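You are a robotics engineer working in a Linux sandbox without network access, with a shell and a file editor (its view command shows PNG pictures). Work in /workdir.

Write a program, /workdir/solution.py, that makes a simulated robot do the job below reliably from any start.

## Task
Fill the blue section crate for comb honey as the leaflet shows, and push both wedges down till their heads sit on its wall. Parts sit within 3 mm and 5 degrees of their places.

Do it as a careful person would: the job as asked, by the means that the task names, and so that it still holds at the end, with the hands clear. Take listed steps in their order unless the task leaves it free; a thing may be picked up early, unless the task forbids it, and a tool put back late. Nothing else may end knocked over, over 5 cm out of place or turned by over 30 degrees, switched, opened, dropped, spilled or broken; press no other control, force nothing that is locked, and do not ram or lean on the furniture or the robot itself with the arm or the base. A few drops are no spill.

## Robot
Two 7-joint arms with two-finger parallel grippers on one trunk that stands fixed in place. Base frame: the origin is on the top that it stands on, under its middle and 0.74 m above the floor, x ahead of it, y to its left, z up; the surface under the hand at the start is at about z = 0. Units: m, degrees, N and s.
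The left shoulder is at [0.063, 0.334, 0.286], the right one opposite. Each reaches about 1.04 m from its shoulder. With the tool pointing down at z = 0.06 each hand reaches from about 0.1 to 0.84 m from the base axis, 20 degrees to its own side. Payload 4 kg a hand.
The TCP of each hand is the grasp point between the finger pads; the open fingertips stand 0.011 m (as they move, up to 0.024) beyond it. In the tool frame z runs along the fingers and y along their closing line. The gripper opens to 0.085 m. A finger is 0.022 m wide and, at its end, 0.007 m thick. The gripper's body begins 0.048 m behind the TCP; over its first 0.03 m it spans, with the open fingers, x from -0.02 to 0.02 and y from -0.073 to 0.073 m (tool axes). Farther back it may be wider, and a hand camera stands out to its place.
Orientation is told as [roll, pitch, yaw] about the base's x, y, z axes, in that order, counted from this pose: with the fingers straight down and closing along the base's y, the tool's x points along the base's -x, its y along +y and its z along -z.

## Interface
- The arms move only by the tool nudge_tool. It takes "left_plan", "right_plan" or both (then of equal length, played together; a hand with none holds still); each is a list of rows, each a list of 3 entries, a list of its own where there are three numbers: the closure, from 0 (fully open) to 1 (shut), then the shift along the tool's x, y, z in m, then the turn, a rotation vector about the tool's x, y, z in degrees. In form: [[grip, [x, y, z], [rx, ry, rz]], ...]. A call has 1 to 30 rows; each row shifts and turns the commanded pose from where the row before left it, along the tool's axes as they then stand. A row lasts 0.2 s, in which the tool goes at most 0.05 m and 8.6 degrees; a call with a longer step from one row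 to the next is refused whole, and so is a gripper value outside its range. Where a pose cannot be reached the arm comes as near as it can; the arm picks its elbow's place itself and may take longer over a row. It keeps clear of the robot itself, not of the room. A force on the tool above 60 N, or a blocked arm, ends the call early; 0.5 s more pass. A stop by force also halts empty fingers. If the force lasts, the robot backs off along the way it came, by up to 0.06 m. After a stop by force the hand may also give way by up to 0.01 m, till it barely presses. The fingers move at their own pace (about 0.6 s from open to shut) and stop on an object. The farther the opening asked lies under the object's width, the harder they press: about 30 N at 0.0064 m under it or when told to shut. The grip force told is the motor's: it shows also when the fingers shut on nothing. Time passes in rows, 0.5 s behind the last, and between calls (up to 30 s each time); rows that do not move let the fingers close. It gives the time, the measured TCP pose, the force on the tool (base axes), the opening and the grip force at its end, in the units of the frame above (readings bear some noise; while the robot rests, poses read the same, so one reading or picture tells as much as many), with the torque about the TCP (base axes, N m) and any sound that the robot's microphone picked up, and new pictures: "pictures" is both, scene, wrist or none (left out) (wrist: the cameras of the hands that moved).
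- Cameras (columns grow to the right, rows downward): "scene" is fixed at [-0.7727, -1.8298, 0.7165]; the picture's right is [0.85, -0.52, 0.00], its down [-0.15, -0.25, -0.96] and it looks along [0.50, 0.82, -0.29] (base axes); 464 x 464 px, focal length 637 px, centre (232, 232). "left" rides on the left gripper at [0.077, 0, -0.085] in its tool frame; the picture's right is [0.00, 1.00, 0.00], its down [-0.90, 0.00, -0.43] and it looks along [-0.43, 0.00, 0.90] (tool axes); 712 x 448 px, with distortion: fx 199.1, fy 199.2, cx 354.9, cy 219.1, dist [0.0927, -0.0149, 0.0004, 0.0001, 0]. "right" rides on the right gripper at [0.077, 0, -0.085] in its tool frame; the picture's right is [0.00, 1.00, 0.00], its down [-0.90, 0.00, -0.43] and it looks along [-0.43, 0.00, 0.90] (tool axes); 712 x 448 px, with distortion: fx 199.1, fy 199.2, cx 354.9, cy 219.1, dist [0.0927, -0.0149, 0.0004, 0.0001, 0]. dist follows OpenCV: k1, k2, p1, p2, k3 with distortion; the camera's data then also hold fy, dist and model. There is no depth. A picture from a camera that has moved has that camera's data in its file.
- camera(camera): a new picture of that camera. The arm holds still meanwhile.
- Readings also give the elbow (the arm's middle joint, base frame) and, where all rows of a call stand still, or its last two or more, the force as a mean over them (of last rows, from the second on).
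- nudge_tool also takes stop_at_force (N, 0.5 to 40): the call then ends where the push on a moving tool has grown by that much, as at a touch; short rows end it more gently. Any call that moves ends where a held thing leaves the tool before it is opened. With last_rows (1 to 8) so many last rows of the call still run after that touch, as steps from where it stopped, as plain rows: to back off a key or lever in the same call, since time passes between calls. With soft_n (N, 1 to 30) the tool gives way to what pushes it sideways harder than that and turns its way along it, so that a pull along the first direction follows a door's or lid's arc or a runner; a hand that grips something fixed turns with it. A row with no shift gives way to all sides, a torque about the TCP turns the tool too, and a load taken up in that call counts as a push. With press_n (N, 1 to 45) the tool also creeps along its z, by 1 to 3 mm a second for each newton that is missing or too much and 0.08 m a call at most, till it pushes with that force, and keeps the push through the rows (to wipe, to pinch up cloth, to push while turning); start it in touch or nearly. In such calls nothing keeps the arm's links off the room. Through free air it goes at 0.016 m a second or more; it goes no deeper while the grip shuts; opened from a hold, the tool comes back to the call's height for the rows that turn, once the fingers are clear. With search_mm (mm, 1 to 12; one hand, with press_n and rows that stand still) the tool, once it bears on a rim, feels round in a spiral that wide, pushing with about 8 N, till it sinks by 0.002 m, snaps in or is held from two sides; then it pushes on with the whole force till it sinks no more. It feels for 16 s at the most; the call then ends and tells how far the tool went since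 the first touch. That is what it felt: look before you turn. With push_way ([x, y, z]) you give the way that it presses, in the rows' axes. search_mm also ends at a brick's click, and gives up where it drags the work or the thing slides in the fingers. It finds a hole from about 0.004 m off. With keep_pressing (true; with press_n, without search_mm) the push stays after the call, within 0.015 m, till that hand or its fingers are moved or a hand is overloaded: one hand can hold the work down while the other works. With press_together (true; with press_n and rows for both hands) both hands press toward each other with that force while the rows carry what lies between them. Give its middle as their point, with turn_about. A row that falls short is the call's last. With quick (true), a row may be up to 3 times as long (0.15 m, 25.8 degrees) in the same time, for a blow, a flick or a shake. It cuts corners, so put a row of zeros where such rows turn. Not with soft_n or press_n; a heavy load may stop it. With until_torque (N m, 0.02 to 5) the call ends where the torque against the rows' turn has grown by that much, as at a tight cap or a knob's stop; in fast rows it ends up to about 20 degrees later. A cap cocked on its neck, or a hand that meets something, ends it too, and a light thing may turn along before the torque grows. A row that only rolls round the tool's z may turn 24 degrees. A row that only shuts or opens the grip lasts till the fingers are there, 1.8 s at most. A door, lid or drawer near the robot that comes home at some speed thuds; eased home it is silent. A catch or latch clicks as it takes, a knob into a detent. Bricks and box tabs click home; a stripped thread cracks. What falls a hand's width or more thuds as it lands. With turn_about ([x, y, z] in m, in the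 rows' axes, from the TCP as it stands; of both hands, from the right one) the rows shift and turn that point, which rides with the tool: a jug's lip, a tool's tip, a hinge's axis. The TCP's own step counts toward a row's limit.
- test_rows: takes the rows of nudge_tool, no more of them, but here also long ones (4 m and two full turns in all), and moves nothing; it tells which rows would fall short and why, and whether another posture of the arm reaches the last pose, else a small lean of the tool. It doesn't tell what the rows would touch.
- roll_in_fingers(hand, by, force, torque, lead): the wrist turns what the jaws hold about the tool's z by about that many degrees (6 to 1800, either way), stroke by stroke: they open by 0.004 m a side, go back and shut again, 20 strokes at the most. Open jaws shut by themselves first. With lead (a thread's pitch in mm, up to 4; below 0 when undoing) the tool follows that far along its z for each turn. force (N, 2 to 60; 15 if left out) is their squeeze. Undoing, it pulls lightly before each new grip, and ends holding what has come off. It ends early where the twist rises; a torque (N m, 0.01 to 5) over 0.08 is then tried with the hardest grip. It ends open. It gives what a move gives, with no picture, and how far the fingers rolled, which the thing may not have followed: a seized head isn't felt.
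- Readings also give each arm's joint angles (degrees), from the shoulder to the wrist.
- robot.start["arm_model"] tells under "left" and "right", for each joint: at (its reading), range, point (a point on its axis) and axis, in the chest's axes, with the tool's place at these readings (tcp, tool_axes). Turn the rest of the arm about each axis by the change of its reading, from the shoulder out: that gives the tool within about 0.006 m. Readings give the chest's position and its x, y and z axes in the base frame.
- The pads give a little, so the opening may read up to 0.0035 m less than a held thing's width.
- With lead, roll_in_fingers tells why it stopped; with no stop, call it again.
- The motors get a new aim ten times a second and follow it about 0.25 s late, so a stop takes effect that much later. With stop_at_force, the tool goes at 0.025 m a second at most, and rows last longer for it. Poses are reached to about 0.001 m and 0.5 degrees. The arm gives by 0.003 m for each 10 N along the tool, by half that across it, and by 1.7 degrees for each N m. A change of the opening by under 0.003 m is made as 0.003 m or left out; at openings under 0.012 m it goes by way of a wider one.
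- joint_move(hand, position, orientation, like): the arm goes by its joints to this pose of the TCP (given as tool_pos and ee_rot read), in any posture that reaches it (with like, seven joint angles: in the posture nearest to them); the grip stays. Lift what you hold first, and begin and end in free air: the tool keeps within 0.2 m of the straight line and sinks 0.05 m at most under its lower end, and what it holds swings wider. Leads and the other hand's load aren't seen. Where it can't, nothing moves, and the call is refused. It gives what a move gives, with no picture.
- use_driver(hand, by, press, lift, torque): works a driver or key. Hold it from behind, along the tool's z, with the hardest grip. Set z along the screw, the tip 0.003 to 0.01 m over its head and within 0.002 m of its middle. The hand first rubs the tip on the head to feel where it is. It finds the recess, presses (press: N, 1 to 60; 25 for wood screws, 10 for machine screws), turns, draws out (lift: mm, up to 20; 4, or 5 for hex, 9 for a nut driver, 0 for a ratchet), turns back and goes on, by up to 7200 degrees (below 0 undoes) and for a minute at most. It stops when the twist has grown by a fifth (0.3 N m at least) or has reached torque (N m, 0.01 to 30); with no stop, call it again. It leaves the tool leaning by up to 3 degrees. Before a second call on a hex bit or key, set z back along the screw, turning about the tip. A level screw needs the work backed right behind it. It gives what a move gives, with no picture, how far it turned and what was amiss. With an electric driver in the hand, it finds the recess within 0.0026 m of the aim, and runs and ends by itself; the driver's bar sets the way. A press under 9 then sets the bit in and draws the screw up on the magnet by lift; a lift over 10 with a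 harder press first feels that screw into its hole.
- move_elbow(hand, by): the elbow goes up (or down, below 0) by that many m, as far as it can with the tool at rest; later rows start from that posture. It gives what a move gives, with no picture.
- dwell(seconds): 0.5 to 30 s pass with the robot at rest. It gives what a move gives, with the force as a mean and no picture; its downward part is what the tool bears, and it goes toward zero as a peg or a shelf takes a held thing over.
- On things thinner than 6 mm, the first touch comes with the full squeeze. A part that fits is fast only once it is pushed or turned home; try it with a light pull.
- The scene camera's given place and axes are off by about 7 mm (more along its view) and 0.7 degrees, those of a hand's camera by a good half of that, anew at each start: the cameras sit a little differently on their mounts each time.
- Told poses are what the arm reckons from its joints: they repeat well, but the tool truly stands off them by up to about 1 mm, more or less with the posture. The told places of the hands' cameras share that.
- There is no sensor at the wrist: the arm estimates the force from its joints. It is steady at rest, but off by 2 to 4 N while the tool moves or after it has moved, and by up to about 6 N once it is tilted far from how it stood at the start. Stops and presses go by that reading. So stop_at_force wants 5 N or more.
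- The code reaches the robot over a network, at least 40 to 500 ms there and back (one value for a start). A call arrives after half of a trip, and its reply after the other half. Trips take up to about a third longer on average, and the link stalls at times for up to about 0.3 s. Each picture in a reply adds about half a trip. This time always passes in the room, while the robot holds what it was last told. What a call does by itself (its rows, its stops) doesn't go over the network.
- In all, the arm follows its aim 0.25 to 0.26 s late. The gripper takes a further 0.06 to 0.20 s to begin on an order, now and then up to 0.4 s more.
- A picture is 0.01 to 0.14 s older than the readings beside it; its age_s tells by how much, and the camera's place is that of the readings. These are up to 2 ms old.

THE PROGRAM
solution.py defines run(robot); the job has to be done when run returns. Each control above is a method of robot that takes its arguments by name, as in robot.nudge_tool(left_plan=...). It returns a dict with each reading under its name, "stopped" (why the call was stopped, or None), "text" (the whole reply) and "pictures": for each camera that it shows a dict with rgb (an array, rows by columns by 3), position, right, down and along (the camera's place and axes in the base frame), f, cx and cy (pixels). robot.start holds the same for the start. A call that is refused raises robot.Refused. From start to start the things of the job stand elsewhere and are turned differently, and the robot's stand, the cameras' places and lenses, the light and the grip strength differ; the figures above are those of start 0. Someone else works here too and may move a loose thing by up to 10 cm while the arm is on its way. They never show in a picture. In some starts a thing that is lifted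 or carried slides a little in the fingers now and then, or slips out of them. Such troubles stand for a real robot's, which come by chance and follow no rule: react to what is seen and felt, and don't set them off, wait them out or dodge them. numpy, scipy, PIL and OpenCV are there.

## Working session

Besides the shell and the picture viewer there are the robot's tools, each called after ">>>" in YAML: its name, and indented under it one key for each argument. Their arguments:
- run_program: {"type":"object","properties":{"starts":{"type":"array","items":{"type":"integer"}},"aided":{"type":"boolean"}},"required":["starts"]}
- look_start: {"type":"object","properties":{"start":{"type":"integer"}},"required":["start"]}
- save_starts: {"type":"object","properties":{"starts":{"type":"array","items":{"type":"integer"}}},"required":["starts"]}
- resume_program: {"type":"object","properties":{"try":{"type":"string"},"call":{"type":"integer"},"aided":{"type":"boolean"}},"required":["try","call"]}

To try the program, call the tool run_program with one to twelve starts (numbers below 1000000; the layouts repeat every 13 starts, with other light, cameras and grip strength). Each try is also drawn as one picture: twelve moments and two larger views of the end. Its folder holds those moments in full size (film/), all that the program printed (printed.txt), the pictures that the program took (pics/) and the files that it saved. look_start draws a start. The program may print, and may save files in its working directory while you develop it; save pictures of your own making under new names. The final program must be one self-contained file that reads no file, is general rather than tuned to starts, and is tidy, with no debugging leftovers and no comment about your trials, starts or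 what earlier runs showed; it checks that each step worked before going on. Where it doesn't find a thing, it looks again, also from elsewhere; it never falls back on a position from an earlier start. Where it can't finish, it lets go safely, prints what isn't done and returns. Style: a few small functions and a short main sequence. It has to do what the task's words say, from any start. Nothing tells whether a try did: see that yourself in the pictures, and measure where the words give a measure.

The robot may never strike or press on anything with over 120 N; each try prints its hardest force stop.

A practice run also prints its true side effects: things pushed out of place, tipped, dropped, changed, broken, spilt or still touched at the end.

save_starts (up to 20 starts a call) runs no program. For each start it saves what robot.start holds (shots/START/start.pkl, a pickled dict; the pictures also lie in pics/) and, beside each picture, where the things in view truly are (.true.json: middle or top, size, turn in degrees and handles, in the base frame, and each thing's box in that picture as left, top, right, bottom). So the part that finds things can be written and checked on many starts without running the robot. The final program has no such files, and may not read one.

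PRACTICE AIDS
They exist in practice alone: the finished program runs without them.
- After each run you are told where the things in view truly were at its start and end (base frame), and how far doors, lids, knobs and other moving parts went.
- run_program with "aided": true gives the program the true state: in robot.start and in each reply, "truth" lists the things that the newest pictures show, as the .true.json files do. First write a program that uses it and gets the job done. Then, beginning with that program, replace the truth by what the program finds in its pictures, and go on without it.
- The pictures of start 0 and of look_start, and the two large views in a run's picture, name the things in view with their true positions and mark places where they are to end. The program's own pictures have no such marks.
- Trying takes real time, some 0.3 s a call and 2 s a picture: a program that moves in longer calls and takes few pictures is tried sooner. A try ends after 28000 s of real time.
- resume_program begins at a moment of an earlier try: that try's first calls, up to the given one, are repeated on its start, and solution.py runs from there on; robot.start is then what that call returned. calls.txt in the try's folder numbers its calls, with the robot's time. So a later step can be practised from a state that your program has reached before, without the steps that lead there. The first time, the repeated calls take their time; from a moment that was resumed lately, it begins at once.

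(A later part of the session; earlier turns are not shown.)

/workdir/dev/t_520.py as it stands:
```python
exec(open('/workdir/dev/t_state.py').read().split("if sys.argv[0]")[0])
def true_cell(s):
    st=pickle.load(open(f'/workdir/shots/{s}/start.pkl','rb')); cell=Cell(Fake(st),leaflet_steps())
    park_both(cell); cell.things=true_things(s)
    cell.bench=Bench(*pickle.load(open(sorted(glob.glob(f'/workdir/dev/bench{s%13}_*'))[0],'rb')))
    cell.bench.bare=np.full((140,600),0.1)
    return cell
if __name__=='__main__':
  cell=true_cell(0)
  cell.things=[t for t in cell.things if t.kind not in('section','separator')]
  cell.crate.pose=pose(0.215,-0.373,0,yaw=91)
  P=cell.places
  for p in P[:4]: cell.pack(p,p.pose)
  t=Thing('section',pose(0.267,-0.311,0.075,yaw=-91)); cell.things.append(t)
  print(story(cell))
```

>>> run_program:
  starts: [600,601,602,603,604,606,607,608,609,610]

```text
start 600: the program ran to its end; ended at 2422 s after 1184 calls; force stops 0; side effects: none; picture: runs/029_start600/film.png
truly, at the start (base frame, m): section crate middle [0.215, 0.462, 0.038], turned 91.0 degrees; slotted separator middle [0.178, 0.804, 0.047], turned 86.0 degrees; honey section middle [0.344, 0.485, 0.054], turned -107.0 degrees; honey section middle [0.35, 0.272, 0.054], turned -47.0 degrees; honey section middle [0.196, 0.231, 0.054], turned 89.0 degrees; honey section middle [0.054, 0.167, 0.054], turned -30.0 degrees; follower board middle [0.128, 0.807, 0.078], turned 86.0 degrees; wedge middle [0.366, 0.649, 0.051], turned 86.0 degrees; wedge middle [0.371, 0.718, 0.051], turned 86.0 degrees; scrap tray middle [0.275, -0.105, 0.015], turned 90.0 degrees; wedge rack middle [0.371, 0.683, 0.03], turned 86.0 degrees
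truly, at the end (base frame, m): section crate middle [0.212, 0.428, 0.038], turned 83.0 degrees; slotted separator middle [0.201, 0.43, 0.051], turned 83.0 degrees; honey section middle [0.182, 0.487, 0.059], turned -97.0 degrees; honey section middle [0.233, 0.481, 0.059], turned -6.0 degrees; honey section middle [0.222, 0.371, 0.059], turned 83.0 degrees; honey section middle [0.169, 0.378, 0.059], turned 83.0 degrees; follower board middle [0.128, 0.807, 0.078], turned 86.0 degrees; wedge middle [0.366, 0.649, 0.051], turned 86.0 degrees; wedge middle [0.371, 0.718, 0.051], turned 86.0 degrees; section crate leaflet middle [-0.068, 0.608, 0.133], turned 96.0 degrees; new disc middle [0.205, -0.575, 0.009], turned 160.0 degrees; board rack middle [0.153, 0.805, 0.021], turned 86.0 degrees; cracked disc middle [0.335, -0.575, 0.009], turned 50.0 degrees; wedge rack middle [0.371, 0.683, 0.03], turned 86.0 degrees
truly, parts that move: yellow fittings box lid flap turns from 90 (shut) to 0 (open) degrees: 0 at the start, 0 to 0 on the way, 0 at the end; yellow fittings box right lid wing turns from 90 (shut) to 0 (open) degrees: 0 at the start, 0 to 0 on the way, 0 at the end; yellow fittings box lid turns from 90 (shut) to 0 (open) degrees: 0 at the start, 0 to 0 on the way, 0 at the end; yellow fittings box left lid wing turns from 90 (shut) to 0 (open) degrees: 0 at the start, 0 to 0 on the way, 0 at the end
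Trouble: lost sight of the separator in the hand
Trouble: the section slipped out
Trouble: the section doesn't go in
Trouble: the section doesn't go in
Trouble: the section doesn't go in
Trouble: the section doesn't go in
Trouble: the section slipped out
Trouble: the section doesn't go in
Trouble: no hand can take the section
Trouble: no hand can take the section
Trouble: no hand can take the section
Not done: a section of the front row, the follower, a wedge, a wedge

start 601: the program ran to its end; ended at 731 s after 437 calls; force stops 0; side effects: none; picture: runs/029_start601/film.png
truly, at the start (base frame, m): section crate middle [0.201, -0.294, 0.038], turned 88.0 degrees; slotted separator middle [0.228, -0.003, 0.047], turned 81.0 degrees; honey section middle [0.108, -0.637, 0.054], turned -72.0 degrees; honey section middle [0.293, -0.519, 0.054], turned 173.0 degrees; honey section middle [0.373, -0.312, 0.054], turned 42.0 degrees; honey section middle [0.049, -0.482, 0.054], turned -82.0 degrees; follower board middle [0.178, 0.005, 0.078], turned 81.0 degrees; wedge middle [0.373, -0.078, 0.051], turned 91.0 degrees; wedge middle [0.372, -0.008, 0.051], turned 91.0 degrees; wedge rack middle [0.375, -0.043, 0.03], turned 91.0 degrees; board rack middle [0.203, 0.001, 0.021], turned 81.0 degrees
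truly, at the end (base frame, m): section crate middle [0.201, -0.294, 0.038], turned 88.0 degrees; slotted separator middle [0.19, -0.293, 0.051], turned 88.0 degrees; honey section middle [0.163, -0.348, 0.059], turned -92.0 degrees; honey section middle [0.218, -0.24, 0.059], turned -92.0 degrees; honey section middle [0.214, -0.349, 0.059], turned 88.0 degrees; honey section middle [0.166, -0.238, 0.059], turned 88.0 degrees; follower board middle [0.245, -0.295, 0.073], turned 88.0 degrees; wedge middle [0.263, -0.23, 0.064], turned 88.0 degrees; wedge middle [0.259, -0.36, 0.064], turned 88.0 degrees; fittings box leaflet middle [-0.094, 0.55, 0.133], turned 90.0 degrees; yellow fittings box right front ear middle [0.124, 0.704, 0.002], turned to -0.0 degrees (shut 90.0, open 0.0); yellow fittings box middle [0.235, 0.602, 0.002], turned 180.0 degrees; yellow fittings box front wall middle [0.235, 0.702, 0.002], turned to -0.0 degrees (shut 90.0, open 0.0); yellow fittings box back wall middle [0.235, 0.501, 0.002], turned to -0.0 degrees (shut 90.0, open 0.0); yellow fittings box right lid wing middle [0.135, 0.402, 0.002], turned to 0.0 degrees (shut 90.0, open 0.0); section crate leaflet middle [-0.113, -0.347, 0.133], turned 89.0 degrees
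truly, parts that move: yellow fittings box left back ear turns from 90 (shut) to 0 (open) degrees: 0 at the start, 0 to 0 on the way, 0 at the end; yellow fittings box left side turns from 90 (shut) to 0 (open) degrees: 0 at the start, 0 to 0 on the way, 0 at the end; yellow fittings box left lid wing turns from 90 (shut) to 0 (open) degrees: 0 at the start, 0 to 0 on the way, 0 at the end; yellow fittings box back wall turns from 90 (shut) to 0 (open) degrees: -0 at the start, -0 to -0 on the way, -0 at the end; yellow fittings box lid turns from 90 (shut) to 0 (open) degrees: 0 at the start, 0 to 0 on the way, 0 at the end; yellow fittings box right side turns from 90 (shut) to 0 (open) degrees: 0 at the start, 0 to 0 on the way, 0 at the end; yellow fittings box right front ear turns from 90 (shut) to 0 (open) degrees: -0 at the start, -0 to -0 on the way, -0 at the end; yellow fittings box front wall turns from 90 (shut) to 0 (open) degrees: -0 at the start, -0 to -0 on the way, -0 at the end
The crate is filled and wedged.

start 602: the program ran to its end; ended at 898 s after 440 calls; force stops 0; side effects: none; picture: runs/029_start602/film.png
truly, at the start (base frame, m): section crate middle [0.207, -0.338, 0.038], turned 93.0 degrees; slotted separator middle [0.18, -0.062, 0.047], turned 71.0 degrees; honey section middle [0.372, -0.55, 0.054], turned 75.0 degrees; honey section middle [0.362, -0.285, 0.054], turned -43.0 degrees; honey section middle [0.21, -0.562, 0.054], turned 3.0 degrees; honey section middle [0.067, -0.468, 0.054], turned 73.0 degrees; follower board middle [0.132, -0.046, 0.078], turned 71.0 degrees; wedge middle [0.319, -0.106, 0.051], turned 58.0 degrees; wedge middle [0.355, -0.046, 0.051], turned 58.0 degrees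; wedge rack middle [0.339, -0.077, 0.03], turned 58.0 degrees
truly, at the end (base frame, m): section crate middle [0.209, -0.337, 0.038], turned 93.0 degrees; slotted separator middle [0.198, -0.339, 0.051], turned 93.0 degrees; honey section middle [0.227, -0.391, 0.059], turned 93.0 degrees; honey section middle [0.22, -0.283, 0.059], turned -87.0 degrees; honey section middle [0.169, -0.284, 0.059], turned 93.0 degrees; honey section middle [0.175, -0.394, 0.059], turned 93.0 degrees; follower board middle [0.253, -0.335, 0.073], turned 93.0 degrees; wedge middle [0.265, -0.269, 0.064], turned 93.0 degrees; wedge middle [0.272, -0.399, 0.064], turned 93.0 degrees; fittings box leaflet middle [-0.094, 0.55, 0.133], turned 90.0 degrees; yellow fittings box right side middle [0.124, 0.602, 0.002], turned to 0.0 degrees (shut 90.0, open 0.0); yellow fittings box right back ear middle [0.125, 0.501, 0.002], turned to 0.0 degrees (shut 90.0, open 0.0); yellow fittings box middle [0.235, 0.602, 0.002], turned 180.0 degrees; yellow fittings box front wall middle [0.235, 0.702, 0.002], turned to -0.0 degrees (shut 90.0, open 0.0); yellow fittings box inner wall middle [0.235, 0.757, 0.002], turned to 0.0 degrees (shut 90.0, open 0.0); yellow fittings box back wall middle [0.235, 0.501, 0.002], turned to -0.0 degrees (shut 90.0, open 0.0)
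truly, parts that move: yellow fittings box left back ear turns from 90 (shut) to 0 (open) degrees: 0 at the start, 0 to 0 on the way, 0 at the end; yellow fittings box left side turns from 90 (shut) to 0 (open) degrees: 0 at the start, 0 to 0 on the way, 0 at the end; yellow fittings box left lid wing turns from 90 (shut) to 0 (open) degrees: 0 at the start, 0 to 0 on the way, 0 at the end; yellow fittings box back wall turns from 90 (shut) to 0 (open) degrees: -0 at the start, -0 to -0 on the way, -0 at the end; yellow fittings box left front ear turns from 90 (shut) to 0 (open) degrees: -0 at the start, -0 to -0 on the way, -0 at the end; yellow fittings box right side turns from 90 (shut) to 0 (open) degrees: 0 at the start, 0 to 0 on the way, 0 at the end; yellow fittings box right back ear turns from 90 (shut) to 0 (open) degrees: 0 at the start, 0 to 0 on the way, 0 at the end; yellow fittings box front wall turns from 90 (shut) to 0 (open) degrees: -0 at the start, -0 to -0 on the way, -0 at the end
The crate is filled and wedged.

start 603: the program ran to its end; ended at 1013 s after 595 calls; force stops 0; side effects: none; picture: runs/029_start603/film.png
truly, at the start (base frame, m): section crate middle [0.587, 0.178, 0.038], turned 44.0 degrees; slotted separator middle [0.628, 0.498, 0.047], turned 59.0 degrees; honey section middle [0.418, -0.05, 0.054], turned 71.0 degrees; honey section middle [0.351, 0.063, 0.054], turned -137.0 degrees; honey section middle [0.385, 0.25, 0.054], turned 70.0 degrees; honey section middle [0.508, 0.347, 0.054], turned 131.0 degrees; follower board middle [0.585, 0.523, 0.078], turned 59.0 degrees; wedge middle [0.635, 0.372, 0.051], turned 30.0 degrees; wedge middle [0.696, 0.408, 0.051], turned 30.0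 degrees; section crate leaflet middle [0.332, 0.579, 0.133], turned 47.0 degrees; board rack middle [0.606, 0.51, 0.021], turned 59.0 degrees; wedge rack middle [0.667, 0.388, 0.03], turned 30.0 degrees
truly, at the end (base frame, m): section crate middle [0.587, 0.178, 0.038], turned 44.0 degrees; slotted separator middle [0.58, 0.186, 0.051], turned 44.0 degrees; honey section middle [0.559, 0.13, 0.059], turned 44.0 degrees; honey section middle [0.6, 0.242, 0.059], turned -136.0 degrees; honey section middle [0.522, 0.166, 0.059], turned 44.0 degrees; honey section middle [0.637, 0.206, 0.059], turned 44.0 degrees; follower board middle [0.618, 0.147, 0.073], turned 44.0 degrees; wedge middle [0.582, 0.09, 0.064], turned 44.0 degrees; wedge middle [0.675, 0.181, 0.064], turned 44.0 degrees; section crate leaflet middle [0.332, 0.579, 0.133], turned 47.0 degrees; cracked disc middle [-0.17, -0.573, 0.009], turned 5.0 degrees; board rack middle [0.607, 0.51, 0.021], turned 59.0 degrees
truly, parts that move: yellow fittings box lid flap turns from 90 (shut) to 0 (open) degrees: 0 at the start, 0 to 0 on the way, 0 at the end; yellow fittings box right lid wing turns from 90 (shut) to 0 (open) degrees: 0 at the start, 0 to 0 on the way, 0 at the end; yellow fittings box lid turns from 90 (shut) to 0 (open) degrees: 0 at the start, 0 to 0 on the way, 0 at the end
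Trouble: a section of the front row doesn't stay in its place
Trouble: the wedge slipped out
The crate is filled and wedged.

start 604: the program ran to its end; ended at 937 s after 537 calls; force stops 0; side effects: none; picture: runs/029_start604/film.png
truly, at the start (base frame, m): section crate middle [0.267, 0.078, 0.038], turned 112.0 degrees; slotted separator middle [0.261, -0.186, 0.047], turned -105.0 degrees; honey section middle [0.087, 0.209, 0.054], turned 35.0 degrees; honey section middle [0.062, 0.108, 0.054], turned -170.0 degrees; honey section middle [0.191, 0.349, 0.054], turned -53.0 degrees; honey section middle [0.323, 0.332, 0.054], turned -155.0 degrees; follower board middle [0.309, -0.199, 0.078], turned -105.0 degrees; wedge middle [0.105, 0.013, 0.051], turned -96.0 degrees; wedge middle [0.099, -0.057, 0.051], turned -96.0 degrees; section crate leaflet middle [0.52, 0.054, 0.133], turned -89.0 degrees; board rack middle [0.285, -0.193, 0.021], turned -105.0 degrees; wedge rack middle [0.1, -0.022, 0.03], turned -96.0 degrees
truly, at the end (base frame, m): section crate middle [0.269, 0.077, 0.038], turned 113.0 degrees; slotted separator middle [0.259, 0.073, 0.051], turned -67.0 degrees; honey section middle [0.256, 0.012, 0.059], turned -67.0 degrees; honey section middle [0.214, 0.112, 0.059], turned 113.0 degrees; honey section middle [0.262, 0.133, 0.059], turned -68.0 degrees; honey section middle [0.304, 0.032, 0.059], turned 113.0 degrees; follower board middle [0.31, 0.094, 0.073], turned -68.0 degrees; wedge middle [0.349, 0.04, 0.064], turned 113.0 degrees; wedge middle [0.3, 0.16, 0.075], turned 112.0 degrees; section crate leaflet middle [0.52, 0.054, 0.133], turned -89.0 degrees; scrap tray middle [0.125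, 0.705, 0.015], turned -90.0 degrees; board rack middle [0.285, -0.193, 0.021], turned -104.0 degrees; wedge rack middle [0.1, -0.021, 0.03], turned -95.0 degrees
truly, parts that move: yellow fittings box right lid wing turns from 90 (shut) to 0 (open) degrees: 0 at the start, 0 to 0 on the way, 0 at the end; yellow fittings box lid flap turns from 90 (shut) to 0 (open) degrees: 0 at the start, 0 to 0 on the way, 0 at the end; yellow fittings box lid turns from 90 (shut) to 0 (open) degrees: 0 at the start, 0 to 0 on the way, 0 at the end; yellow fittings box left lid wing turns from 90 (shut) to 0 (open) degrees: 0 at the start, 0 to 0 on the way, 0 at the end; yellow fittings box left back ear turns from 90 (shut) to 0 (open) degrees: 0 at the start, 0 to 0 on the way, 0 at the end; yellow fittings box back wall turns from 90 (shut) to 0 (open) degrees: -0 at the start, -0 to -0 on the way, -0 at the end; yellow fittings box left side turns from 90 (shut) to 0 (open) degrees: 0 at the start, 0 to 0 on the way, 0 at the end; yellow fittings box right back ear turns from 90 (shut) to 0 (open) degrees: 0 at the start, 0 to 0 on the way, 0 at the end
Trouble: no hand can press a wedge
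Trouble: no hand can press a wedge
Trouble: no hand can press a wedge
Not done: seating all parts and the wedges

start 606: the program ran to its end; ended at 739 s after 450 calls; force stops 0; side effects: none; picture: runs/029_start606/film.png
truly, at the start (base frame, m): section crate middle [0.167, 0.547, 0.038], turned 86.0 degrees; slotted separator middle [0.137, 0.801, 0.047], turned 90.0 degrees; honey section middle [0.326, 0.46, 0.054], turned -67.0 degrees; honey section middle [0.255, 0.283, 0.054], turned 81.0 degrees; honey section middle [0.013, 0.204, 0.054], turned 90.0 degrees; honey section middle [0.009, 0.49, 0.054], turned 91.0 degrees; follower board middle [0.087, 0.801, 0.078], turned 90.0 degrees; wedge middle [0.339, 0.685, 0.051], turned 90.0 degrees; wedge middle [0.34, 0.755, 0.051], turned 90.0 degrees; scrap tray middle [0.225, -0.055, 0.015], turned 90.0 degrees; board rack middle [0.112, 0.801, 0.021], turned 90.0 degrees; wedge rack middle [0.341, 0.72, 0.03], turned 90.0 degrees; section crate leaflet middle [-0.159, 0.593, 0.133], turned 88.0 degrees
truly, at the end (base frame, m): section crate middle [0.166, 0.548, 0.038], turned 85.0 degrees; slotted separator middle [0.155, 0.549, 0.051], turned 85.0 degrees; honey section middle [0.185, 0.6, 0.059], turned -95.0 degrees; honey section middle [0.176, 0.492, 0.059], turned 85.0 degrees; honey section middle [0.134, 0.606, 0.059], turned -95.0 degrees; honey section middle [0.125, 0.497, 0.059], turned 85.0 degrees; follower board middle [0.21, 0.543, 0.073], turned 85.0 degrees; wedge middle [0.219, 0.477, 0.064], turned 85.0 degrees; wedge middle [0.231, 0.607, 0.064], turned 85.0 degrees; section crate leaflet middle [-0.159, 0.593, 0.133], turned 88.0 degrees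; new disc middle [0.155, -0.525, 0.009], turned 160.0 degrees; board rack middle [0.112, 0.801, 0.021], turned 90.0 degrees; cracked disc middle [0.285, -0.525, 0.009], turned 50.0 degrees; wedge rack middle [0.341, 0.72, 0.03], turned 90.0 degrees
truly, parts that move: yellow fittings box lid flap turns from 90 (shut) to 0 (open) degrees: 0 at the start, 0 to 0 on the way, 0 at the end; yellow fittings box lid turns from 90 (shut) to 0 (open) degrees: 0 at the start, 0 to 0 on the way, 0 at the end
The crate is filled and wedged.

start 607: the program ran to its end; ended at 968 s after 529 calls; force stops 0; side effects: none; picture: runs/029_start607/film.png
truly, at the start (base frame, m): section crate middle [0.248, -0.282, 0.038], turned -173.0 degrees; slotted separator middle [0.168, -0.041, 0.047], turned 87.0 degrees; honey section middle [0.363, -0.463, 0.054], turned 96.0 degrees; honey section middle [0.069, -0.461, 0.054], turned 45.0 degrees; honey section middle [0.269, -0.461, 0.054], turned 69.0 degrees; honey section middle [0.083, -0.575, 0.054], turned 160.0 degrees; follower board middle [0.118, -0.038, 0.078], turned 87.0 degrees; wedge middle [0.282, -0.138, 0.051], turned 100.0 degrees; wedge middle [0.27, -0.069, 0.051], turned 100.0 degrees; wedge rack middle [0.278, -0.104, 0.03], turned 100.0 degrees
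truly, at the end (base frame, m): section crate middle [0.249, -0.281, 0.038], turned -174.0 degrees; slotted separator middle [0.251, -0.292, 0.051], turned 6.0 degrees; honey section middle [0.302, -0.26, 0.059], turned -174.0 degrees; honey section middle [0.195, -0.272, 0.059], turned -174.0 degrees; honey section middle [0.199, -0.323, 0.059], turned -174.0 degrees; honey section middle [0.308, -0.311, 0.059], turned -174.0 degrees; follower board middle [0.245, -0.237, 0.073], turned -174.0 degrees; wedge middle [0.178, -0.229, 0.064], turned -174.0 degrees; wedge middle [0.307, -0.214, 0.064], turned -174.0 degrees; section crate leaflet middle [-0.115, -0.384, 0.133], turned 85.0 degrees; yellow fittings box lid middle [0.235, 0.405, 0.002], turned to 0.0 degrees (shut 90.0, open 0.0)
truly, parts that move: yellow fittings box left back ear turns from 90 (shut) to 0 (open) degrees: 0 at the start, 0 to 0 on the way, 0 at the end; yellow fittings box left side turns from 90 (shut) to 0 (open) degrees: 0 at the start, 0 to 0 on the way, 0 at the end; yellow fittings box left lid wing turns from 90 (shut) to 0 (open) degrees: 0 at the start, 0 to 0 on the way, 0 at the end; yellow fittings box back wall turns from 90 (shut) to 0 (open) degrees: -0 at the start, -0 to -0 on the way, -0 at the end; yellow fittings box lid turns from 90 (shut) to 0 (open) degrees: 0 at the start, 0 to 0 on the way, 0 at the end; yellow fittings box right side turns from 90 (shut) to 0 (open) degrees: 0 at the start, 0 to 0 on the way, 0 at the end; yellow fittings box right front ear turns from 90 (shut) to 0 (open) degrees: -0 at the start, -0 to -0 on the way, -0 at the end; yellow fittings box right back ear turns from 90 (shut) to 0 (open) degrees: 0 at the start, 0 to 0 on the way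, 0 at the end
Trouble: the section slipped out
The crate is filled and wedged.

start 608: the program ran to its end; ended at 1296 s after 578 calls; force stops 0; side effects: none; picture: runs/029_start608/film.png
truly, at the start (base frame, m): section crate middle [0.197, 0.516, 0.038], turned 176.0 degrees; slotted separator middle [0.113, 0.74, 0.047], turned 112.0 degrees; honey section middle [0.338, 0.195, 0.054], turned 90.0 degrees; honey section middle [0.161, 0.224, 0.054], turned 98.0 degrees; honey section middle [0.22, 0.379, 0.054], turned 19.0 degrees; honey section middle [0.028, 0.215, 0.054], turned -141.0 degrees; follower board middle [0.067, 0.722, 0.078], turned 112.0 degrees; wedge middle [0.264, 0.685, 0.051], turned 106.0 degrees; wedge middle [0.244, 0.752, 0.051], turned 106.0 degrees; scrap tray middle [0.225, -0.155, 0.015], turned 90.0 degrees; wedge rack middle [0.256, 0.719, 0.03], turned 106.0 degrees
truly, at the end (base frame, m): section crate middle [0.198, 0.518, 0.038], turned 176.0 degrees; slotted separator middle [0.196, 0.507, 0.051], turned 176.0 degrees; honey section middle [0.253, 0.528, 0.059], turned 176.0 degrees; honey section middle [0.14, 0.485, 0.059], turned 176.0 degrees; honey section middle [0.25, 0.477, 0.059], turned -4.0 degrees; honey section middle [0.144, 0.536, 0.059], turned -4.0 degrees; follower board middle [0.2, 0.561, 0.073], turned -4.0 degrees; wedge middle [0.137, 0.582, 0.064], turned 176.0 degrees; wedge middle [0.266, 0.572, 0.064], turned 176.0 degrees; board rack middle [0.09, 0.731, 0.021], turned 112.0 degrees; new disc middle [0.155, -0.625, 0.009], turned 160.0 degrees; wedge rack middle [0.256, 0.719, 0.03], turned 106.0 degrees; section crate leaflet middle [-0.155, 0.403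, 0.133], turned 94.0 degrees; cracked disc middle [0.285, -0.625, 0.009], turned 50.0 degrees
truly, parts that move: yellow fittings box lid flap turns from 90 (shut) to 0 (open) degrees: 0 at the start, 0 to 0 on the way, 0 at the end; yellow fittings box left lid wing turns from 90 (shut) to 0 (open) degrees: 0 at the start, 0 to 0 on the way, 0 at the end; yellow fittings box lid turns from 90 (shut) to 0 (open) degrees: 0 at the start, 0 to 0 on the way, 0 at the end; yellow fittings box right lid wing turns from 90 (shut) to 0 (open) degrees: 0 at the start, 0 to 0 on the way, 0 at the end
Trouble: lost sight of the wedge in the hand
The crate is filled and wedged.

start 609: the program ran to its end; ended at 735 s after 437 calls; force stops 0; side effects: none; picture: runs/029_start609/film.png
truly, at the start (base frame, m): section crate middle [0.223, 0.246, 0.038], turned 87.0 degrees; slotted separator middle [0.238, 0.569, 0.047], turned 105.0 degrees; honey section middle [0.396, 0.171, 0.054], turned 99.0 degrees; honey section middle [0.229, 0.026, 0.054], turned 105.0 degrees; honey section middle [0.389, 0.331, 0.054], turned 22.0 degrees; honey section middle [0.077, 0.192, 0.054], turned -54.0 degrees; follower board middle [0.19, 0.556, 0.078], turned 105.0 degrees; wedge middle [0.344, 0.434, 0.051], turned 89.0 degrees; wedge middle [0.345, 0.504, 0.051], turned 89.0 degrees; wedge rack middle [0.347, 0.469, 0.03], turned 89.0 degrees; board rack middle [0.214, 0.563, 0.021], turned 105.0 degrees
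truly, at the end (base frame, m): section crate middle [0.224, 0.245, 0.038], turned 86.0 degrees; slotted separator middle [0.213, 0.246, 0.051], turned -93.0 degrees; honey section middle [0.235, 0.19, 0.059], turned 87.0 degrees; honey section middle [0.184, 0.194, 0.059], turned 86.0 degrees; honey section middle [0.19, 0.303, 0.059], turned 87.0 degrees; honey section middle [0.242, 0.3, 0.059], turned -93.0 degrees; follower board middle [0.267, 0.243, 0.073], turned 87.0 degrees; wedge middle [0.279, 0.177, 0.064], turned 87.0 degrees; wedge middle [0.287, 0.307, 0.064], turned 87.0 degrees; board rack middle [0.214, 0.563, 0.021], turned 105.0 degrees; new disc middle [0.205, -0.775, 0.009], turned 160.0 degrees
truly, parts that move: yellow fittings box lid flap turns from 90 (shut) to 0 (open) degrees: 0 at the start, 0 to 0 on the way, 0 at the end
The crate is filled and wedged.

start 610: the program ran to its end; ended at 958 s after 477 calls; force stops 0; side effects: none; picture: runs/029_start610/film.png
truly, at the start (base frame, m): section crate middle [0.275, -0.481, 0.038], turned -177.0 degrees; slotted separator middle [0.199, -0.71, 0.047], turned -63.0 degrees; honey section middle [0.004, -0.205, 0.054], turned -132.0 degrees; honey section middle [0.032, -0.501, 0.054], turned -33.0 degrees; honey section middle [0.132, -0.161, 0.054], turned -102.0 degrees; honey section middle [0.238, -0.29, 0.054], turned -116.0 degrees; follower board middle [0.244, -0.687, 0.078], turned -63.0 degrees; wedge middle [0.053, -0.675, 0.051], turned -93.0 degrees; wedge middle [0.049, -0.745, 0.051], turned -93.0 degrees; wedge rack middle [0.049, -0.71, 0.03], turned -93.0 degrees; board rack middle [0.222, -0.698, 0.021], turned -63.0 degrees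; yellow fittings box lid flap middle [0.165, -1.065, 0.002], turned to 0.0 degrees (shut 90.0, open 0.0)
truly, at the end (base frame, m): section crate middle [0.276, -0.479, 0.038], turned -176.0 degrees; slotted separator middle [0.277, -0.49, 0.051], turned 4.0 degrees; honey section middle [0.22, -0.468, 0.059], turned -176.0 degrees; honey section middle [0.224, -0.519, 0.059], turned 4.0 degrees; honey section middle [0.33, -0.46, 0.059], turned -176.0 degrees; honey section middle [0.333, -0.511, 0.059], turned -176.0 degrees; follower board middle [0.273, -0.435, 0.073], turned 4.0 degrees; wedge middle [0.207, -0.424, 0.064], turned -176.0 degrees; wedge middle [0.336, -0.415, 0.064], turned -176.0 degrees; wedge rack middle [0.048, -0.71, 0.03], turned -93.0 degrees; board rack middle [0.222, -0.698, 0.021], turned -63.0 degrees
truly, parts that move: yellow fittings box lid flap turns from 90 (shut) to 0 (open) degrees: 0 at the start, 0 to 0 on the way, 0 at the end; yellow fittings box right lid wing turns from 90 (shut) to 0 (open) degrees: 0 at the start, 0 to 0 on the way, 0 at the end; yellow fittings box lid turns from 90 (shut) to 0 (open) degrees: 0 at the start, 0 to 0 on the way, 0 at the end; yellow fittings box left lid wing turns from 90 (shut) to 0 (open) degrees: 0 at the start, 0 to 0 on the way, 0 at the end
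The crate is filled and wedged.
```

View /workdir/runs/029_start604/film.png

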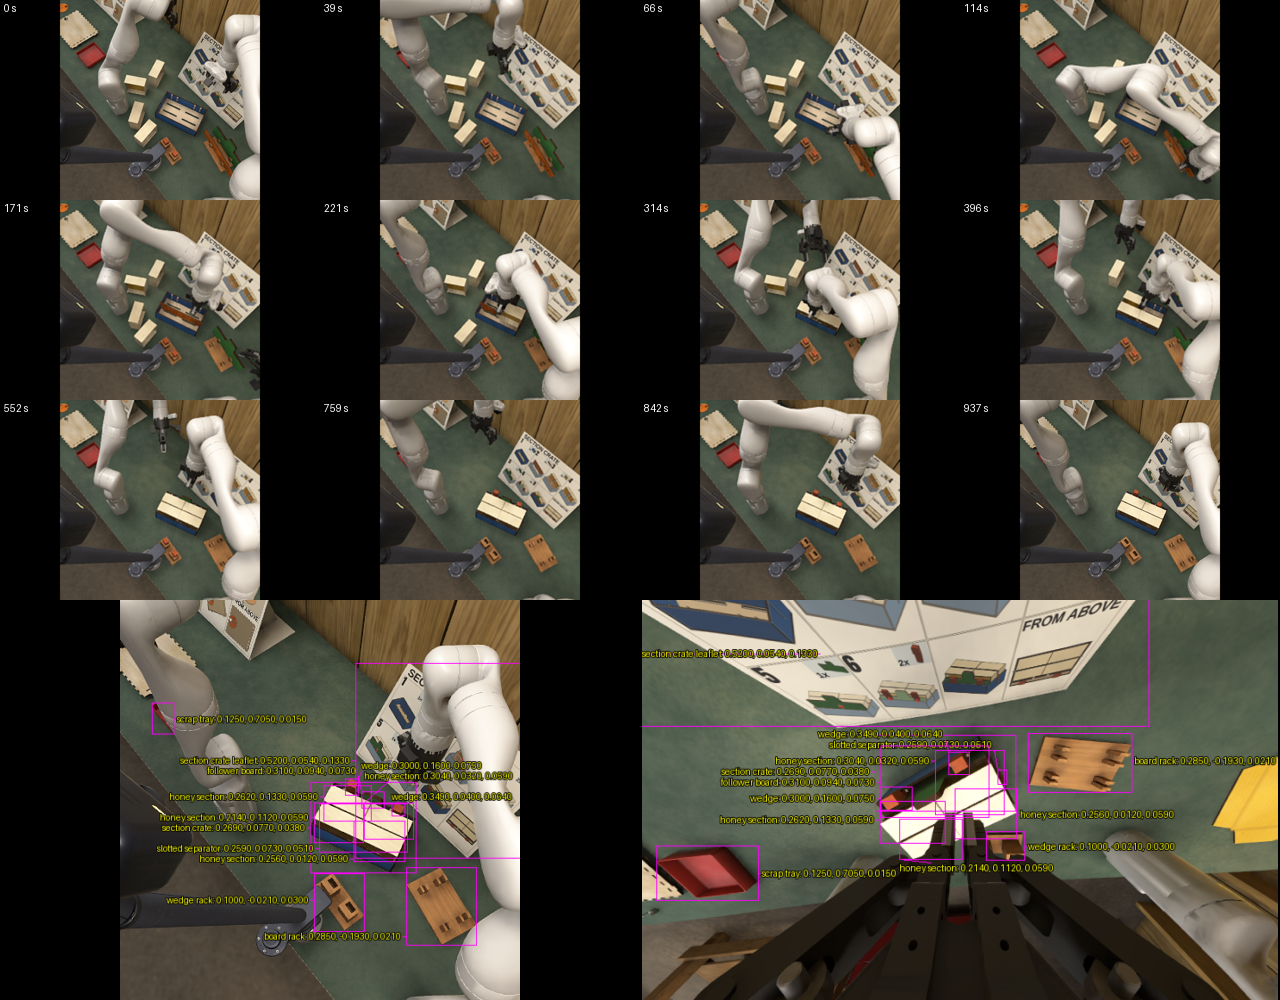

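```bash
cd /workdir; cat dev/replay.py; cat dev/t_r520.py; ls runs/029_start604 runs/029_start604/pics | head -30; tail -120 runs/029_start604/calls.txt | cut -c1-160 | head -70
```

```text
# views from the pictures of a plain run; calibrates as the program does
exec(open('/workdir/dev/t_520.py').read().split("if __name__")[0])
class Run:
    def __init__(s,run):
        s.run=run; s.names=sorted(f.split('/')[-1][:-4] for f in glob.glob(f'/workdir/runs/{run}/pics/*.png'))
        n=[0,1,2,3,4,5,6,20,8,9,10,11,12][start_of(run)%13]; s.cell=true_cell(n)
        st=pickle.load(open(f'/workdir/shots/{n}/start.pkl','rb'))
        s.told={h:inv(pose(*st[h+'_tool_pos'],*st[h+'_ee_rot'])@DOWN)@told_frame(st['pictures'][h]) for h in HANDS}
        s.cams={h:Camera(s.pic('000_'+h),told_frame(s.pic('000_'+h))@inv(s.told[h])) for h in HANDS}
        V=[s.view(x) for x in s.names[:12] if 'scene' not in x]
        for c in s.cams.values(): calibrate(c,V); balance(c,V,s.cell.bench)
        s.first=V
    def pic(s,name):
        p=json.load(open(f'/workdir/runs/{s.run}/pics/{name}.json')); p['rgb']=cv2.imread(f'/workdir/runs/{s.run}/pics/{name}.png')[...,::-1].copy(); return p
    def view(s,name,opening=0.085):
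        hand=name.split('_')[1]; p=s.pic(name); tool=told_frame(p)@inv(s.told[hand])
        park=posture(other(hand),lookout(other(hand),90,0.3,0,0.34))[0]
        arms={hand:NS(camera=s.cams[hand],tool=tool,joints=posture(hand,tool)[0],opening=opening),other(hand):NS(tool=links(other(hand),park)[2][0],joints=park,opening=0.085)}
        return Cell.view(NS(arms=arms),hand,p)
    def views(s,a,b): return [s.view(x) for x in s.names if a<=int(x[:3])<=b]
exec(open('/workdir/dev/replay.py').read())
R=Run('027_start520'); cell=R.cell
cell.things=[t for t in cell.things if t.kind not in('section','separator')]
cell.crate.pose=pose(0.215,-0.373,0,yaw=91)
for p in cell.places[:4]: cell.pack(p,p.pose)
V=R.views(348,383); print(len(V))
for t in cell.things: print(t.kind,locate(cell,V,t),t.pose[:3,3])
cell.centre=cell.crate.pose[:2,3]; search(cell,V); print(wanting(cell)); search_fallen(cell,V,np.array([0.26,-0.3])); chart(cell.bench,V,cell.things)
S=[t for t in cell.things if t.kind=='section']
for t in S: print(t.pose[:3].round(3),t.middle,support(V,t,[x for x in cell.things if x is not t]))
tile([draw(v,S,1.6,[t for t in cell.things if t.kind!='section'])[60:560,220:920] for v in V[-4:]],2)
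print(cell.bench.feet.round(2)[::12]); print(story(cell))
runs/029_start604:
calls.txt
film
film.png
pics
printed.txt
solution.py

runs/029_start604/pics:
000_left.json
000_left.png
000_right.json
000_right.png
000_scene.json
000_scene.png
008_left.json
008_left.png
014_right.json
014_right.png
017_left.json
017_left.png
021_left.json
021_left.png
025_left.json
025_left.png
028_left.json
028_left.png
032_left.json
032_left.png
043_right.json
418 702.0 s camera
419 708.3 s nudge_tool
420 710.1 s nudge_tool
421 711.1 s nudge_tool
422 712.2 s dwell
423 712.3 s camera
424 712.5 s camera
425 717.1 s joint_move
426 720.9 s joint_move
427 722.0 s nudge_tool
428 724.0 s joint_move
429 725.1 s dwell
430 725.2 s camera
431 729.6 s nudge_tool
432 733.2 s nudge_tool
433 734.0 s nudge_tool
434 735.0 s nudge_tool
435 737.0 s nudge_tool
436 738.8 s nudge_tool
437 739.8 s nudge_tool
438 740.6 s nudge_tool
439 741.4 s nudge_tool
440 742.5 s dwell
441 742.6 s camera
442 747.1 s joint_move
443 751.5 s joint_move
444 752.6 s dwell
445 752.7 s camera
446 757.5 s joint_move
447 759.1 s nudge_tool
448 760.2 s dwell
449 760.3 s camera
450 764.2 s joint_move
451 765.3 s dwell
452 765.4 s camera
453 769.8 s joint_move
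454 770.9 s dwell
455 771.0 s camera
456 775.9 s joint_move
457 777.0 s dwell
458 777.1 s camera
459 780.1 s joint_move
460 782.8 s joint_move
461 787.4 s joint_move
462 790.8 s joint_move
463 795.2 s joint_move
464 796.3 s dwell
465 796.4 s camera
466 798.5 s joint_move
467 799.6 s dwell
468 799.7 s camera
469 802.7 s joint_move
470 803.8 s dwell
471 803.9 s camera
472 806.9 s joint_move
473 809.6 s joint_move
474 814.5 s joint_move
475 817.7 s nudge_tool
476 821.0 s joint_move
477 824.3 s joint_move
478 825.4 s dwell
479 825.5 s camera
480 829.9 s nudge_tool
481 833.5 s nudge_tool
482 834.3 s nudge_tool
483 835.4 s nudge_tool
484 837.6 s nudge_tool
485 839.6 s nudge_tool
486 840.6 s nudge_tool
487 841.4 s nudge_tool
```

```bash
cd /workdir; cat dev/hooks.py | head -120; grep -h -i "seated\|press" runs/026_start4*/log.txt runs/021_start20*/log.txt | grep -i "wedge\|press" | head -60
```

```text
# ================================================================ dev hooks
import pickle as _pk, time as _tm, sys as _sys
np.set_printoptions(precision=3, suppress=True, linewidth=200, legacy='1.25')
_N=[0]; _T0=_tm.time(); _LAST={'t':0,'calls':0}; _LOG=open('log.txt','w')
def log(*a): print(f"[{_LAST['t']:.0f}]",*a,file=_LOG,flush=True)
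def _md(v): return ' '.join(f'{x:.1f}' for x in np.r_[v[:3]*1000,np.degrees(v[3:])])
def _wrap(owner,name):
    def deco(f):
        if owner is None: old=globals()[name]; globals()[name]=lambda *a,**k:f(old,*a,**k)
        else: old=getattr(owner,name); setattr(owner,name,lambda *a,**k:f(old,*a,**k))
    return deco
@_wrap(Cell,'view')
def _(old,self,name,picture):
    v=old(self,name,picture); v.n=_N[0]; _N[0]+=1; _LAST['cell']=self
    arms={h:dict(tool=a.tool,joints=a.joints,opening=a.opening,mount=a.camera.mount,cast=a.camera.cast,load=a.load and (a.load.kind,a.load.pose)) for h,a in self.arms.items()}
    _pk.dump(dict(name=name,picture=picture,arms=arms,things=[(t.kind,t.pose,[(c.kind,c.pose) for c in t.contents]) for t in self.things],bench=hasattr(self,'bench') and (self.bench.frame,self.bench.stations,self.bench.feet),truth=_LAST.get('truth'),t=_LAST['t']),open(f'v{v.n:03d}.pkl','wb'))
    return v
@_wrap(Cell,'look')
def _(old,self,*arm):
    class R:
        def __getattr__(s,n): return getattr(robot,n)
        def camera(s,**k):
            r=robot.camera(**k); _LAST['truth']=r.get('truth'); return r
    robot=self.robot; self.robot=R()
    try: return old(self,*arm)
    finally: self.robot=robot
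@_wrap(Arm,'read')
def _(old,self,reply):
    old(self,reply); self.force=np.array(reply[self.hand+'_ft_force']); _LAST['t']=reply['time']
    if reply['stopped']: log('  STOP',self.hand,reply['stopped'],'tool',self.tool[:3,3],'F',self.force,'w',self.opening)
    for l in reply['text'].split('\n'):
        if any(k in l for k in('sound','thud','click','short','slip','left the')): log('  TEXT',l[:200])
@_wrap(Cell,'travel')
def _(old,self,arm,goal):
    old(self,arm,goal); log('  travel',arm.hand,goal.round(),'off',(arm.joints-goal).round())
@_wrap(Arm,'swing')
def _(old,self,j):
    robot=self.robot
    class R:
        Refused=robot.Refused
        def __getattr__(s,n): return getattr(robot,n)
        def joint_move(s,**k):
            try: return robot.joint_move(**k)
            except robot.Refused as e: log('  REFUSED',self.hand,self.joints.round(),'->',np.round(k['like']),e); raise
    if type(robot).__name__!='R': self.robot=R()
    try: old(self,j)
    finally: self.robot=robot
    if norm(links(self.hand,self.joints)[0]-links(self.hand,j)[0])[0]>0.03: log('  SWING OFF',self.hand,j.round(),(self.joints-j).round())
@_wrap(Arm,'feel')
def _(old,self,goal,*a,**k):
    r=old(self,goal,*a,**k); log('  feel',r,'off',_md(between(goal[-1],self.tool)),'F',self.force); return r
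@_wrap(Arm,'grip')
def _(old,self,w):
    old(self,w); log(f'  grip {w*1000:.1f} -> {self.opening*1000:.1f} {self.squeeze}N')
@_wrap(None,'examine')
def _(old,views,slacks,*a,**k):
    before={t:t.pose for t in slacks}; r=old(views,slacks,*a,**k); cell=_LAST['cell']
    if len(views)<=2:
        crate=next((t for t in slacks if t.kind=='crate'),None)
        log(f'  v{views[0].n}{"+"*(len(views)-1)}',' | '.join(f"{t.kind[:3]} {s:.2f} "+(f"at {_md(between(crate.pose,t.pose@pose(yaw=180*((inv(crate.pose)@t.pose)[0,0]<0))))} " if crate and t is not crate else '')+(f"moved {_md(between(before[t],t.pose))}" if len(slacks)==1 or (len(slacks)==2 and t is not crate) else '') for t,s in zip(slacks,r)))
    return r
@_wrap(None,'plan_next')
def _(old,*a,**k):
    p=old(*a,**k)
    log('PLAN',p.place.name,p.place.pose[:3,3],f'w{p.grasp.width*1000:.0f}',p.hand,f'effort {p.effort:.1f} part',p.part.pose[:3,3],'grasp',p.grasp.pose[:3,3],'z',p.grasp.pose[:3,2],'x',p.grasp.pose[:3,0],'real',round(_tm.time()-_T0),'cpu',round(_tm.process_time()),'MB',__import__('resource').getrusage(0).ru_maxrss//1000); return p
@_wrap(None,'seated')
def _(old,cell,views,place,lim):
    r=old(cell,views,place,lim); log('SEATED' if r else 'UNSEATED',place.kind,_md(between(place.pose,place.part.pose))); return r
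@_wrap(None,'take_stock')
def _(old,cell):
    log('STOCK'); old(cell); log('  stock:',' | '.join(f'{t.kind} {t.pose[:3,3]} {np.degrees(np.arctan2(t.pose[1,0],t.pose[0,0])):.0f}'+(f' TILT {np.degrees(np.arccos(t.pose[2,2])):.0f}' if t.pose[2,2]<0.999 else '') for t in cell.things))
@_wrap(Trouble,'__init__')
def _(old,self,*a):
    old(self,*a); log('TROUBLE',*a)
@_wrap(None,'misfit')
def _(old,cell,eyes,goal,*a):
    r=old(cell,eyes,goal,*a); log(f'  misfit {r*1000:.1f}:',_md(between(cell.crate.pose@goal@pose(yaw=180*(goal[0,0]<0)),eyes[0].held().pose@pose(yaw=180*(goal[0,0]<0))))); return r
@_wrap(None,'find_fallen')
def _(old,views,kind,*a):
    t=old(views,kind,*a); log('FALLEN',kind,f'v{views[-1].n}',t and f'{t.middle} up {t.pose[2,:3]} low {t.points[:,2].min():.4f}'); return t
[947] SEATED wedge 0.2 0.7 0.1 -0.1 0.0 0.0
[1031] SEATED wedge 0.0 0.5 -0.4 -0.1 -0.0 0.1
[1130] SEATED wedge 0.1 0.8 -0.1 -0.1 -0.0 0.2
[1130] SEATED wedge -0.6 0.4 1.0 -0.1 -0.0 0.2
[766] SEATED wedge 0.1 0.8 0.0 0.1 -0.0 -0.0
[831] SEATED wedge -0.1 0.6 0.3 0.1 0.0 -0.1
[916] SEATED wedge 0.0 1.3 -0.1 0.0 0.0 0.1
[916] SEATED wedge -0.1 1.0 -0.4 0.1 0.0 0.1
[708] SEATED wedge 1.2 0.0 -1.5 0.1 0.0 -0.0
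[792] SEATED wedge 0.9 -0.3 -0.9 0.1 0.1 -0.1
[868] SEATED wedge 0.7 -0.2 -0.8 0.1 -0.0 -0.3
[868] SEATED wedge 0.9 0.2 -0.9 0.1 -0.0 -0.1
[603] SEATED wedge -0.3 -0.1 -0.6 0.0 -0.0 0.1
[681] SEATED wedge -0.2 0.9 -1.0 0.1 0.0 0.0
[736] SEATED wedge -0.5 0.3 -0.3 0.0 0.1 0.1
[736] SEATED wedge -0.9 1.0 -0.5 -0.0 0.1 -0.5
[701] SEATED wedge -0.3 0.8 -3.7 0.2 -0.0 0.3
[779] SEATED wedge -0.4 0.7 -0.5 0.1 0.0 -0.1
[839] SEATED wedge -0.2 0.6 -0.7 0.2 -0.0 -0.2
[839] SEATED wedge 0.2 -0.1 -0.4 0.2 -0.1 -0.1
[721] SEATED wedge 0.3 0.5 -0.5 -0.0 0.1 -0.0
[800] SEATED wedge -0.6 0.7 -0.3 0.1 0.0 -0.2
[888] SEATED wedge -0.7 0.8 0.1 -0.0 -0.0 0.1
[888] SEATED wedge 0.4 0.3 -0.2 -0.0 -0.0 0.3
[999] SEATED wedge 1.1 2.3 -1.3 -0.1 0.0 -0.1
[1066] SEATED wedge -0.2 0.2 -0.4 0.3 0.0 -0.0
[1119] SEATED wedge 0.9 -0.1 -0.5 -0.1 0.1 -0.0
[1119] SEATED wedge -0.4 0.1 -0.4 -0.1 0.1 0.1
[674] SEATED wedge 0.3 1.1 -0.2 0.0 0.0 -0.3
[752] SEATED wedge -0.2 0.6 -0.7 -0.1 -0.2 0.2
[833] SEATED wedge -0.4 1.1 0.2 0.1 0.0 0.2
[833] SEATED wedge 0.6 1.4 -0.2 0.1 0.0 -0.3
```

```bash
cd /workdir; grep -n "def plan_press" -A18 /tmp/src_024/g_planning.py; grep -n "def press" -A22 /tmp/src_024/h_job.py; grep -n "def plan_press" -A22 src_before_recovery/*.py | cut -d- -f3- | head -40; grep -n "def contents" -A8 /tmp/src_024/*.py src_before_recovery/*.py
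```

```text
268:def plan_press(cell, head):
269-    """The hand, its posture above a wedge, and the tool pose at which shut fingertips have the wedge's head home."""
270-    options = []
271-    for tilt, hand, yaw in product((0, 15, -15, 30, -30), HANDS, range(0, 360, 30)):
272-        if all(abs(tilt) / 5 < option[0] for option in options):
273-            tips = raised(head, 0.011 * abs(np.sin(np.radians(tilt)))) @ pose(yaw=yaw) @ pose(pitch=tilt)
274-            tool = tips @ DOWN @ pose(z=-fingertip(0))
275-            way = np.array([raised(tool, height) for height in (0.12, 0.08, 0.04, 0.02, 0.003)])
276-            effort, joints = passage(Room(cell.bench, cell.things, cell.rest[other(hand)]), hand, way, 0)
277-            if joints is not None:
278-                effort += abs(tilt) / 5 + np.abs(joints - cell.arms[hand].joints).max() / 120
279-                options.append((effort, hand, joints, tool))
280-    if not options:
281-        raise Trouble("no hand can press a wedge")
282-    return min(options, key=lambda option: option[0])[1:]
246:def press(cell, place):
247-    """Pushes a wedge down with the shut fingertips till they feel its head sit on the wall."""
248-    before = cell.crate.pose
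249-    hand, above, seat = plan_press(cell, before @ place.pose @ pose(z=SHAPES["wedge"].high[2]))
250-    arm = cell.arms[hand]
251-    cell.park(cell.arms[other(hand)])
252-    arm.grip(0)
253-    cell.travel(arm, above)
254-    confirm(cell, cell.look(arm), cell.crate)
255-    seat = cell.crate.pose @ inv(before) @ seat
256-    arm.feel([raised(seat, 0.035)])
257-    for force in (20, 35):
258-        arm.feel([raised(seat, -0.0004 * force)], 0.003, force)
259-        left = arm.tool[2, 3] - seat[2, 3]
260-        arm.move(raised(seat, max(left, 0) + 0.005))
261-        if left < 0.002:
262-            return arm.move(raised(seat, 0.08))
263-    raise Trouble("a wedge doesn't go down")
264-
265-
266-def inspect(cell):
267-    """Measures the parts in the crate but the separator, which the sections hide. A wedge amiss is to be set anew."""
268-    views = cell.survey(cell.crate.pose[:2, 3], 0.15, 4)
src_before_recovery/g_planning.py:146:def plan_press(cell, wedge):
    """The hand, its posture above a wedge, and the tool pose at which shut fingertips meet the wedge's top."""
    best = np.inf, None, None, None
    for hand, yaw, tilt in product(HANDS, range(0, 360, 30), (0, 15, -15, 30, -30)):
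        lean = pose(yaw=yaw) @ pose(pitch=tilt) @ DOWN @ pose(z=-fingertip(0))
        tool = cell.crate.pose @ wedge.pose @ pose(z=SHAPES["wedge"].high[2] + 0.011 * abs(np.sin(np.radians(tilt)))) @ lean
        if abs(tilt) / 5 < best[0]:
            effort, joints = passage(cell.room(hand, parked=True), hand, np.array([raised(tool, up) for up in (0.08, 0.02, 0.006)]), 0)
            if joints is not None:
                effort += abs(tilt) / 5 + np.abs(joints - cell.arms[hand].joints).max() / 120
                best = min(best, (effort, hand, joints, inv(cell.crate.pose) @ tool), key=lambda option: option[0])
    if not best[1]:
        raise Trouble("no arm can press a wedge")
    return best[1:]
/tmp/src_024/f_robot.py:245:    def contents(self):
/tmp/src_024/f_robot.py-246-        return tuple(place.part for place in self.places if place.part)
/tmp/src_024/f_robot.py-247-
/tmp/src_024/f_robot.py-248-    def pack(self, place, T):
/tmp/src_024/f_robot.py-249-        """Notes the pose, in the crate's axes, of the part in a place."""
/tmp/src_024/f_robot.py-250-        place.part = Thing(place.kind, T)
/tmp/src_024/f_robot.py-251-        self.crate.contents = self.contents()
/tmp/src_024/f_robot.py-252-
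/tmp/src_024/f_robot.py-253-    def unpack(self, place):
--
src_before_recovery/f_robot.py:234:    def contents(self):
src_before_recovery/f_robot.py-235-        return tuple(place.part for place in self.places if place.part)
src_before_recovery/f_robot.py-236-
src_before_recovery/f_robot.py-237-    def pack(self, place, T):
src_before_recovery/f_robot.py-238-        """Notes that a place is filled, with its part's pose in the crate's axes."""
src_before_recovery/f_robot.py-239-        place.part = Thing(place.kind, T)
src_before_recovery/f_robot.py-240-        self.crate.contents = self.contents()
src_before_recovery/f_robot.py-241-
src_before_recovery/f_robot.py-242-    def travel(self, arm, goal):
```

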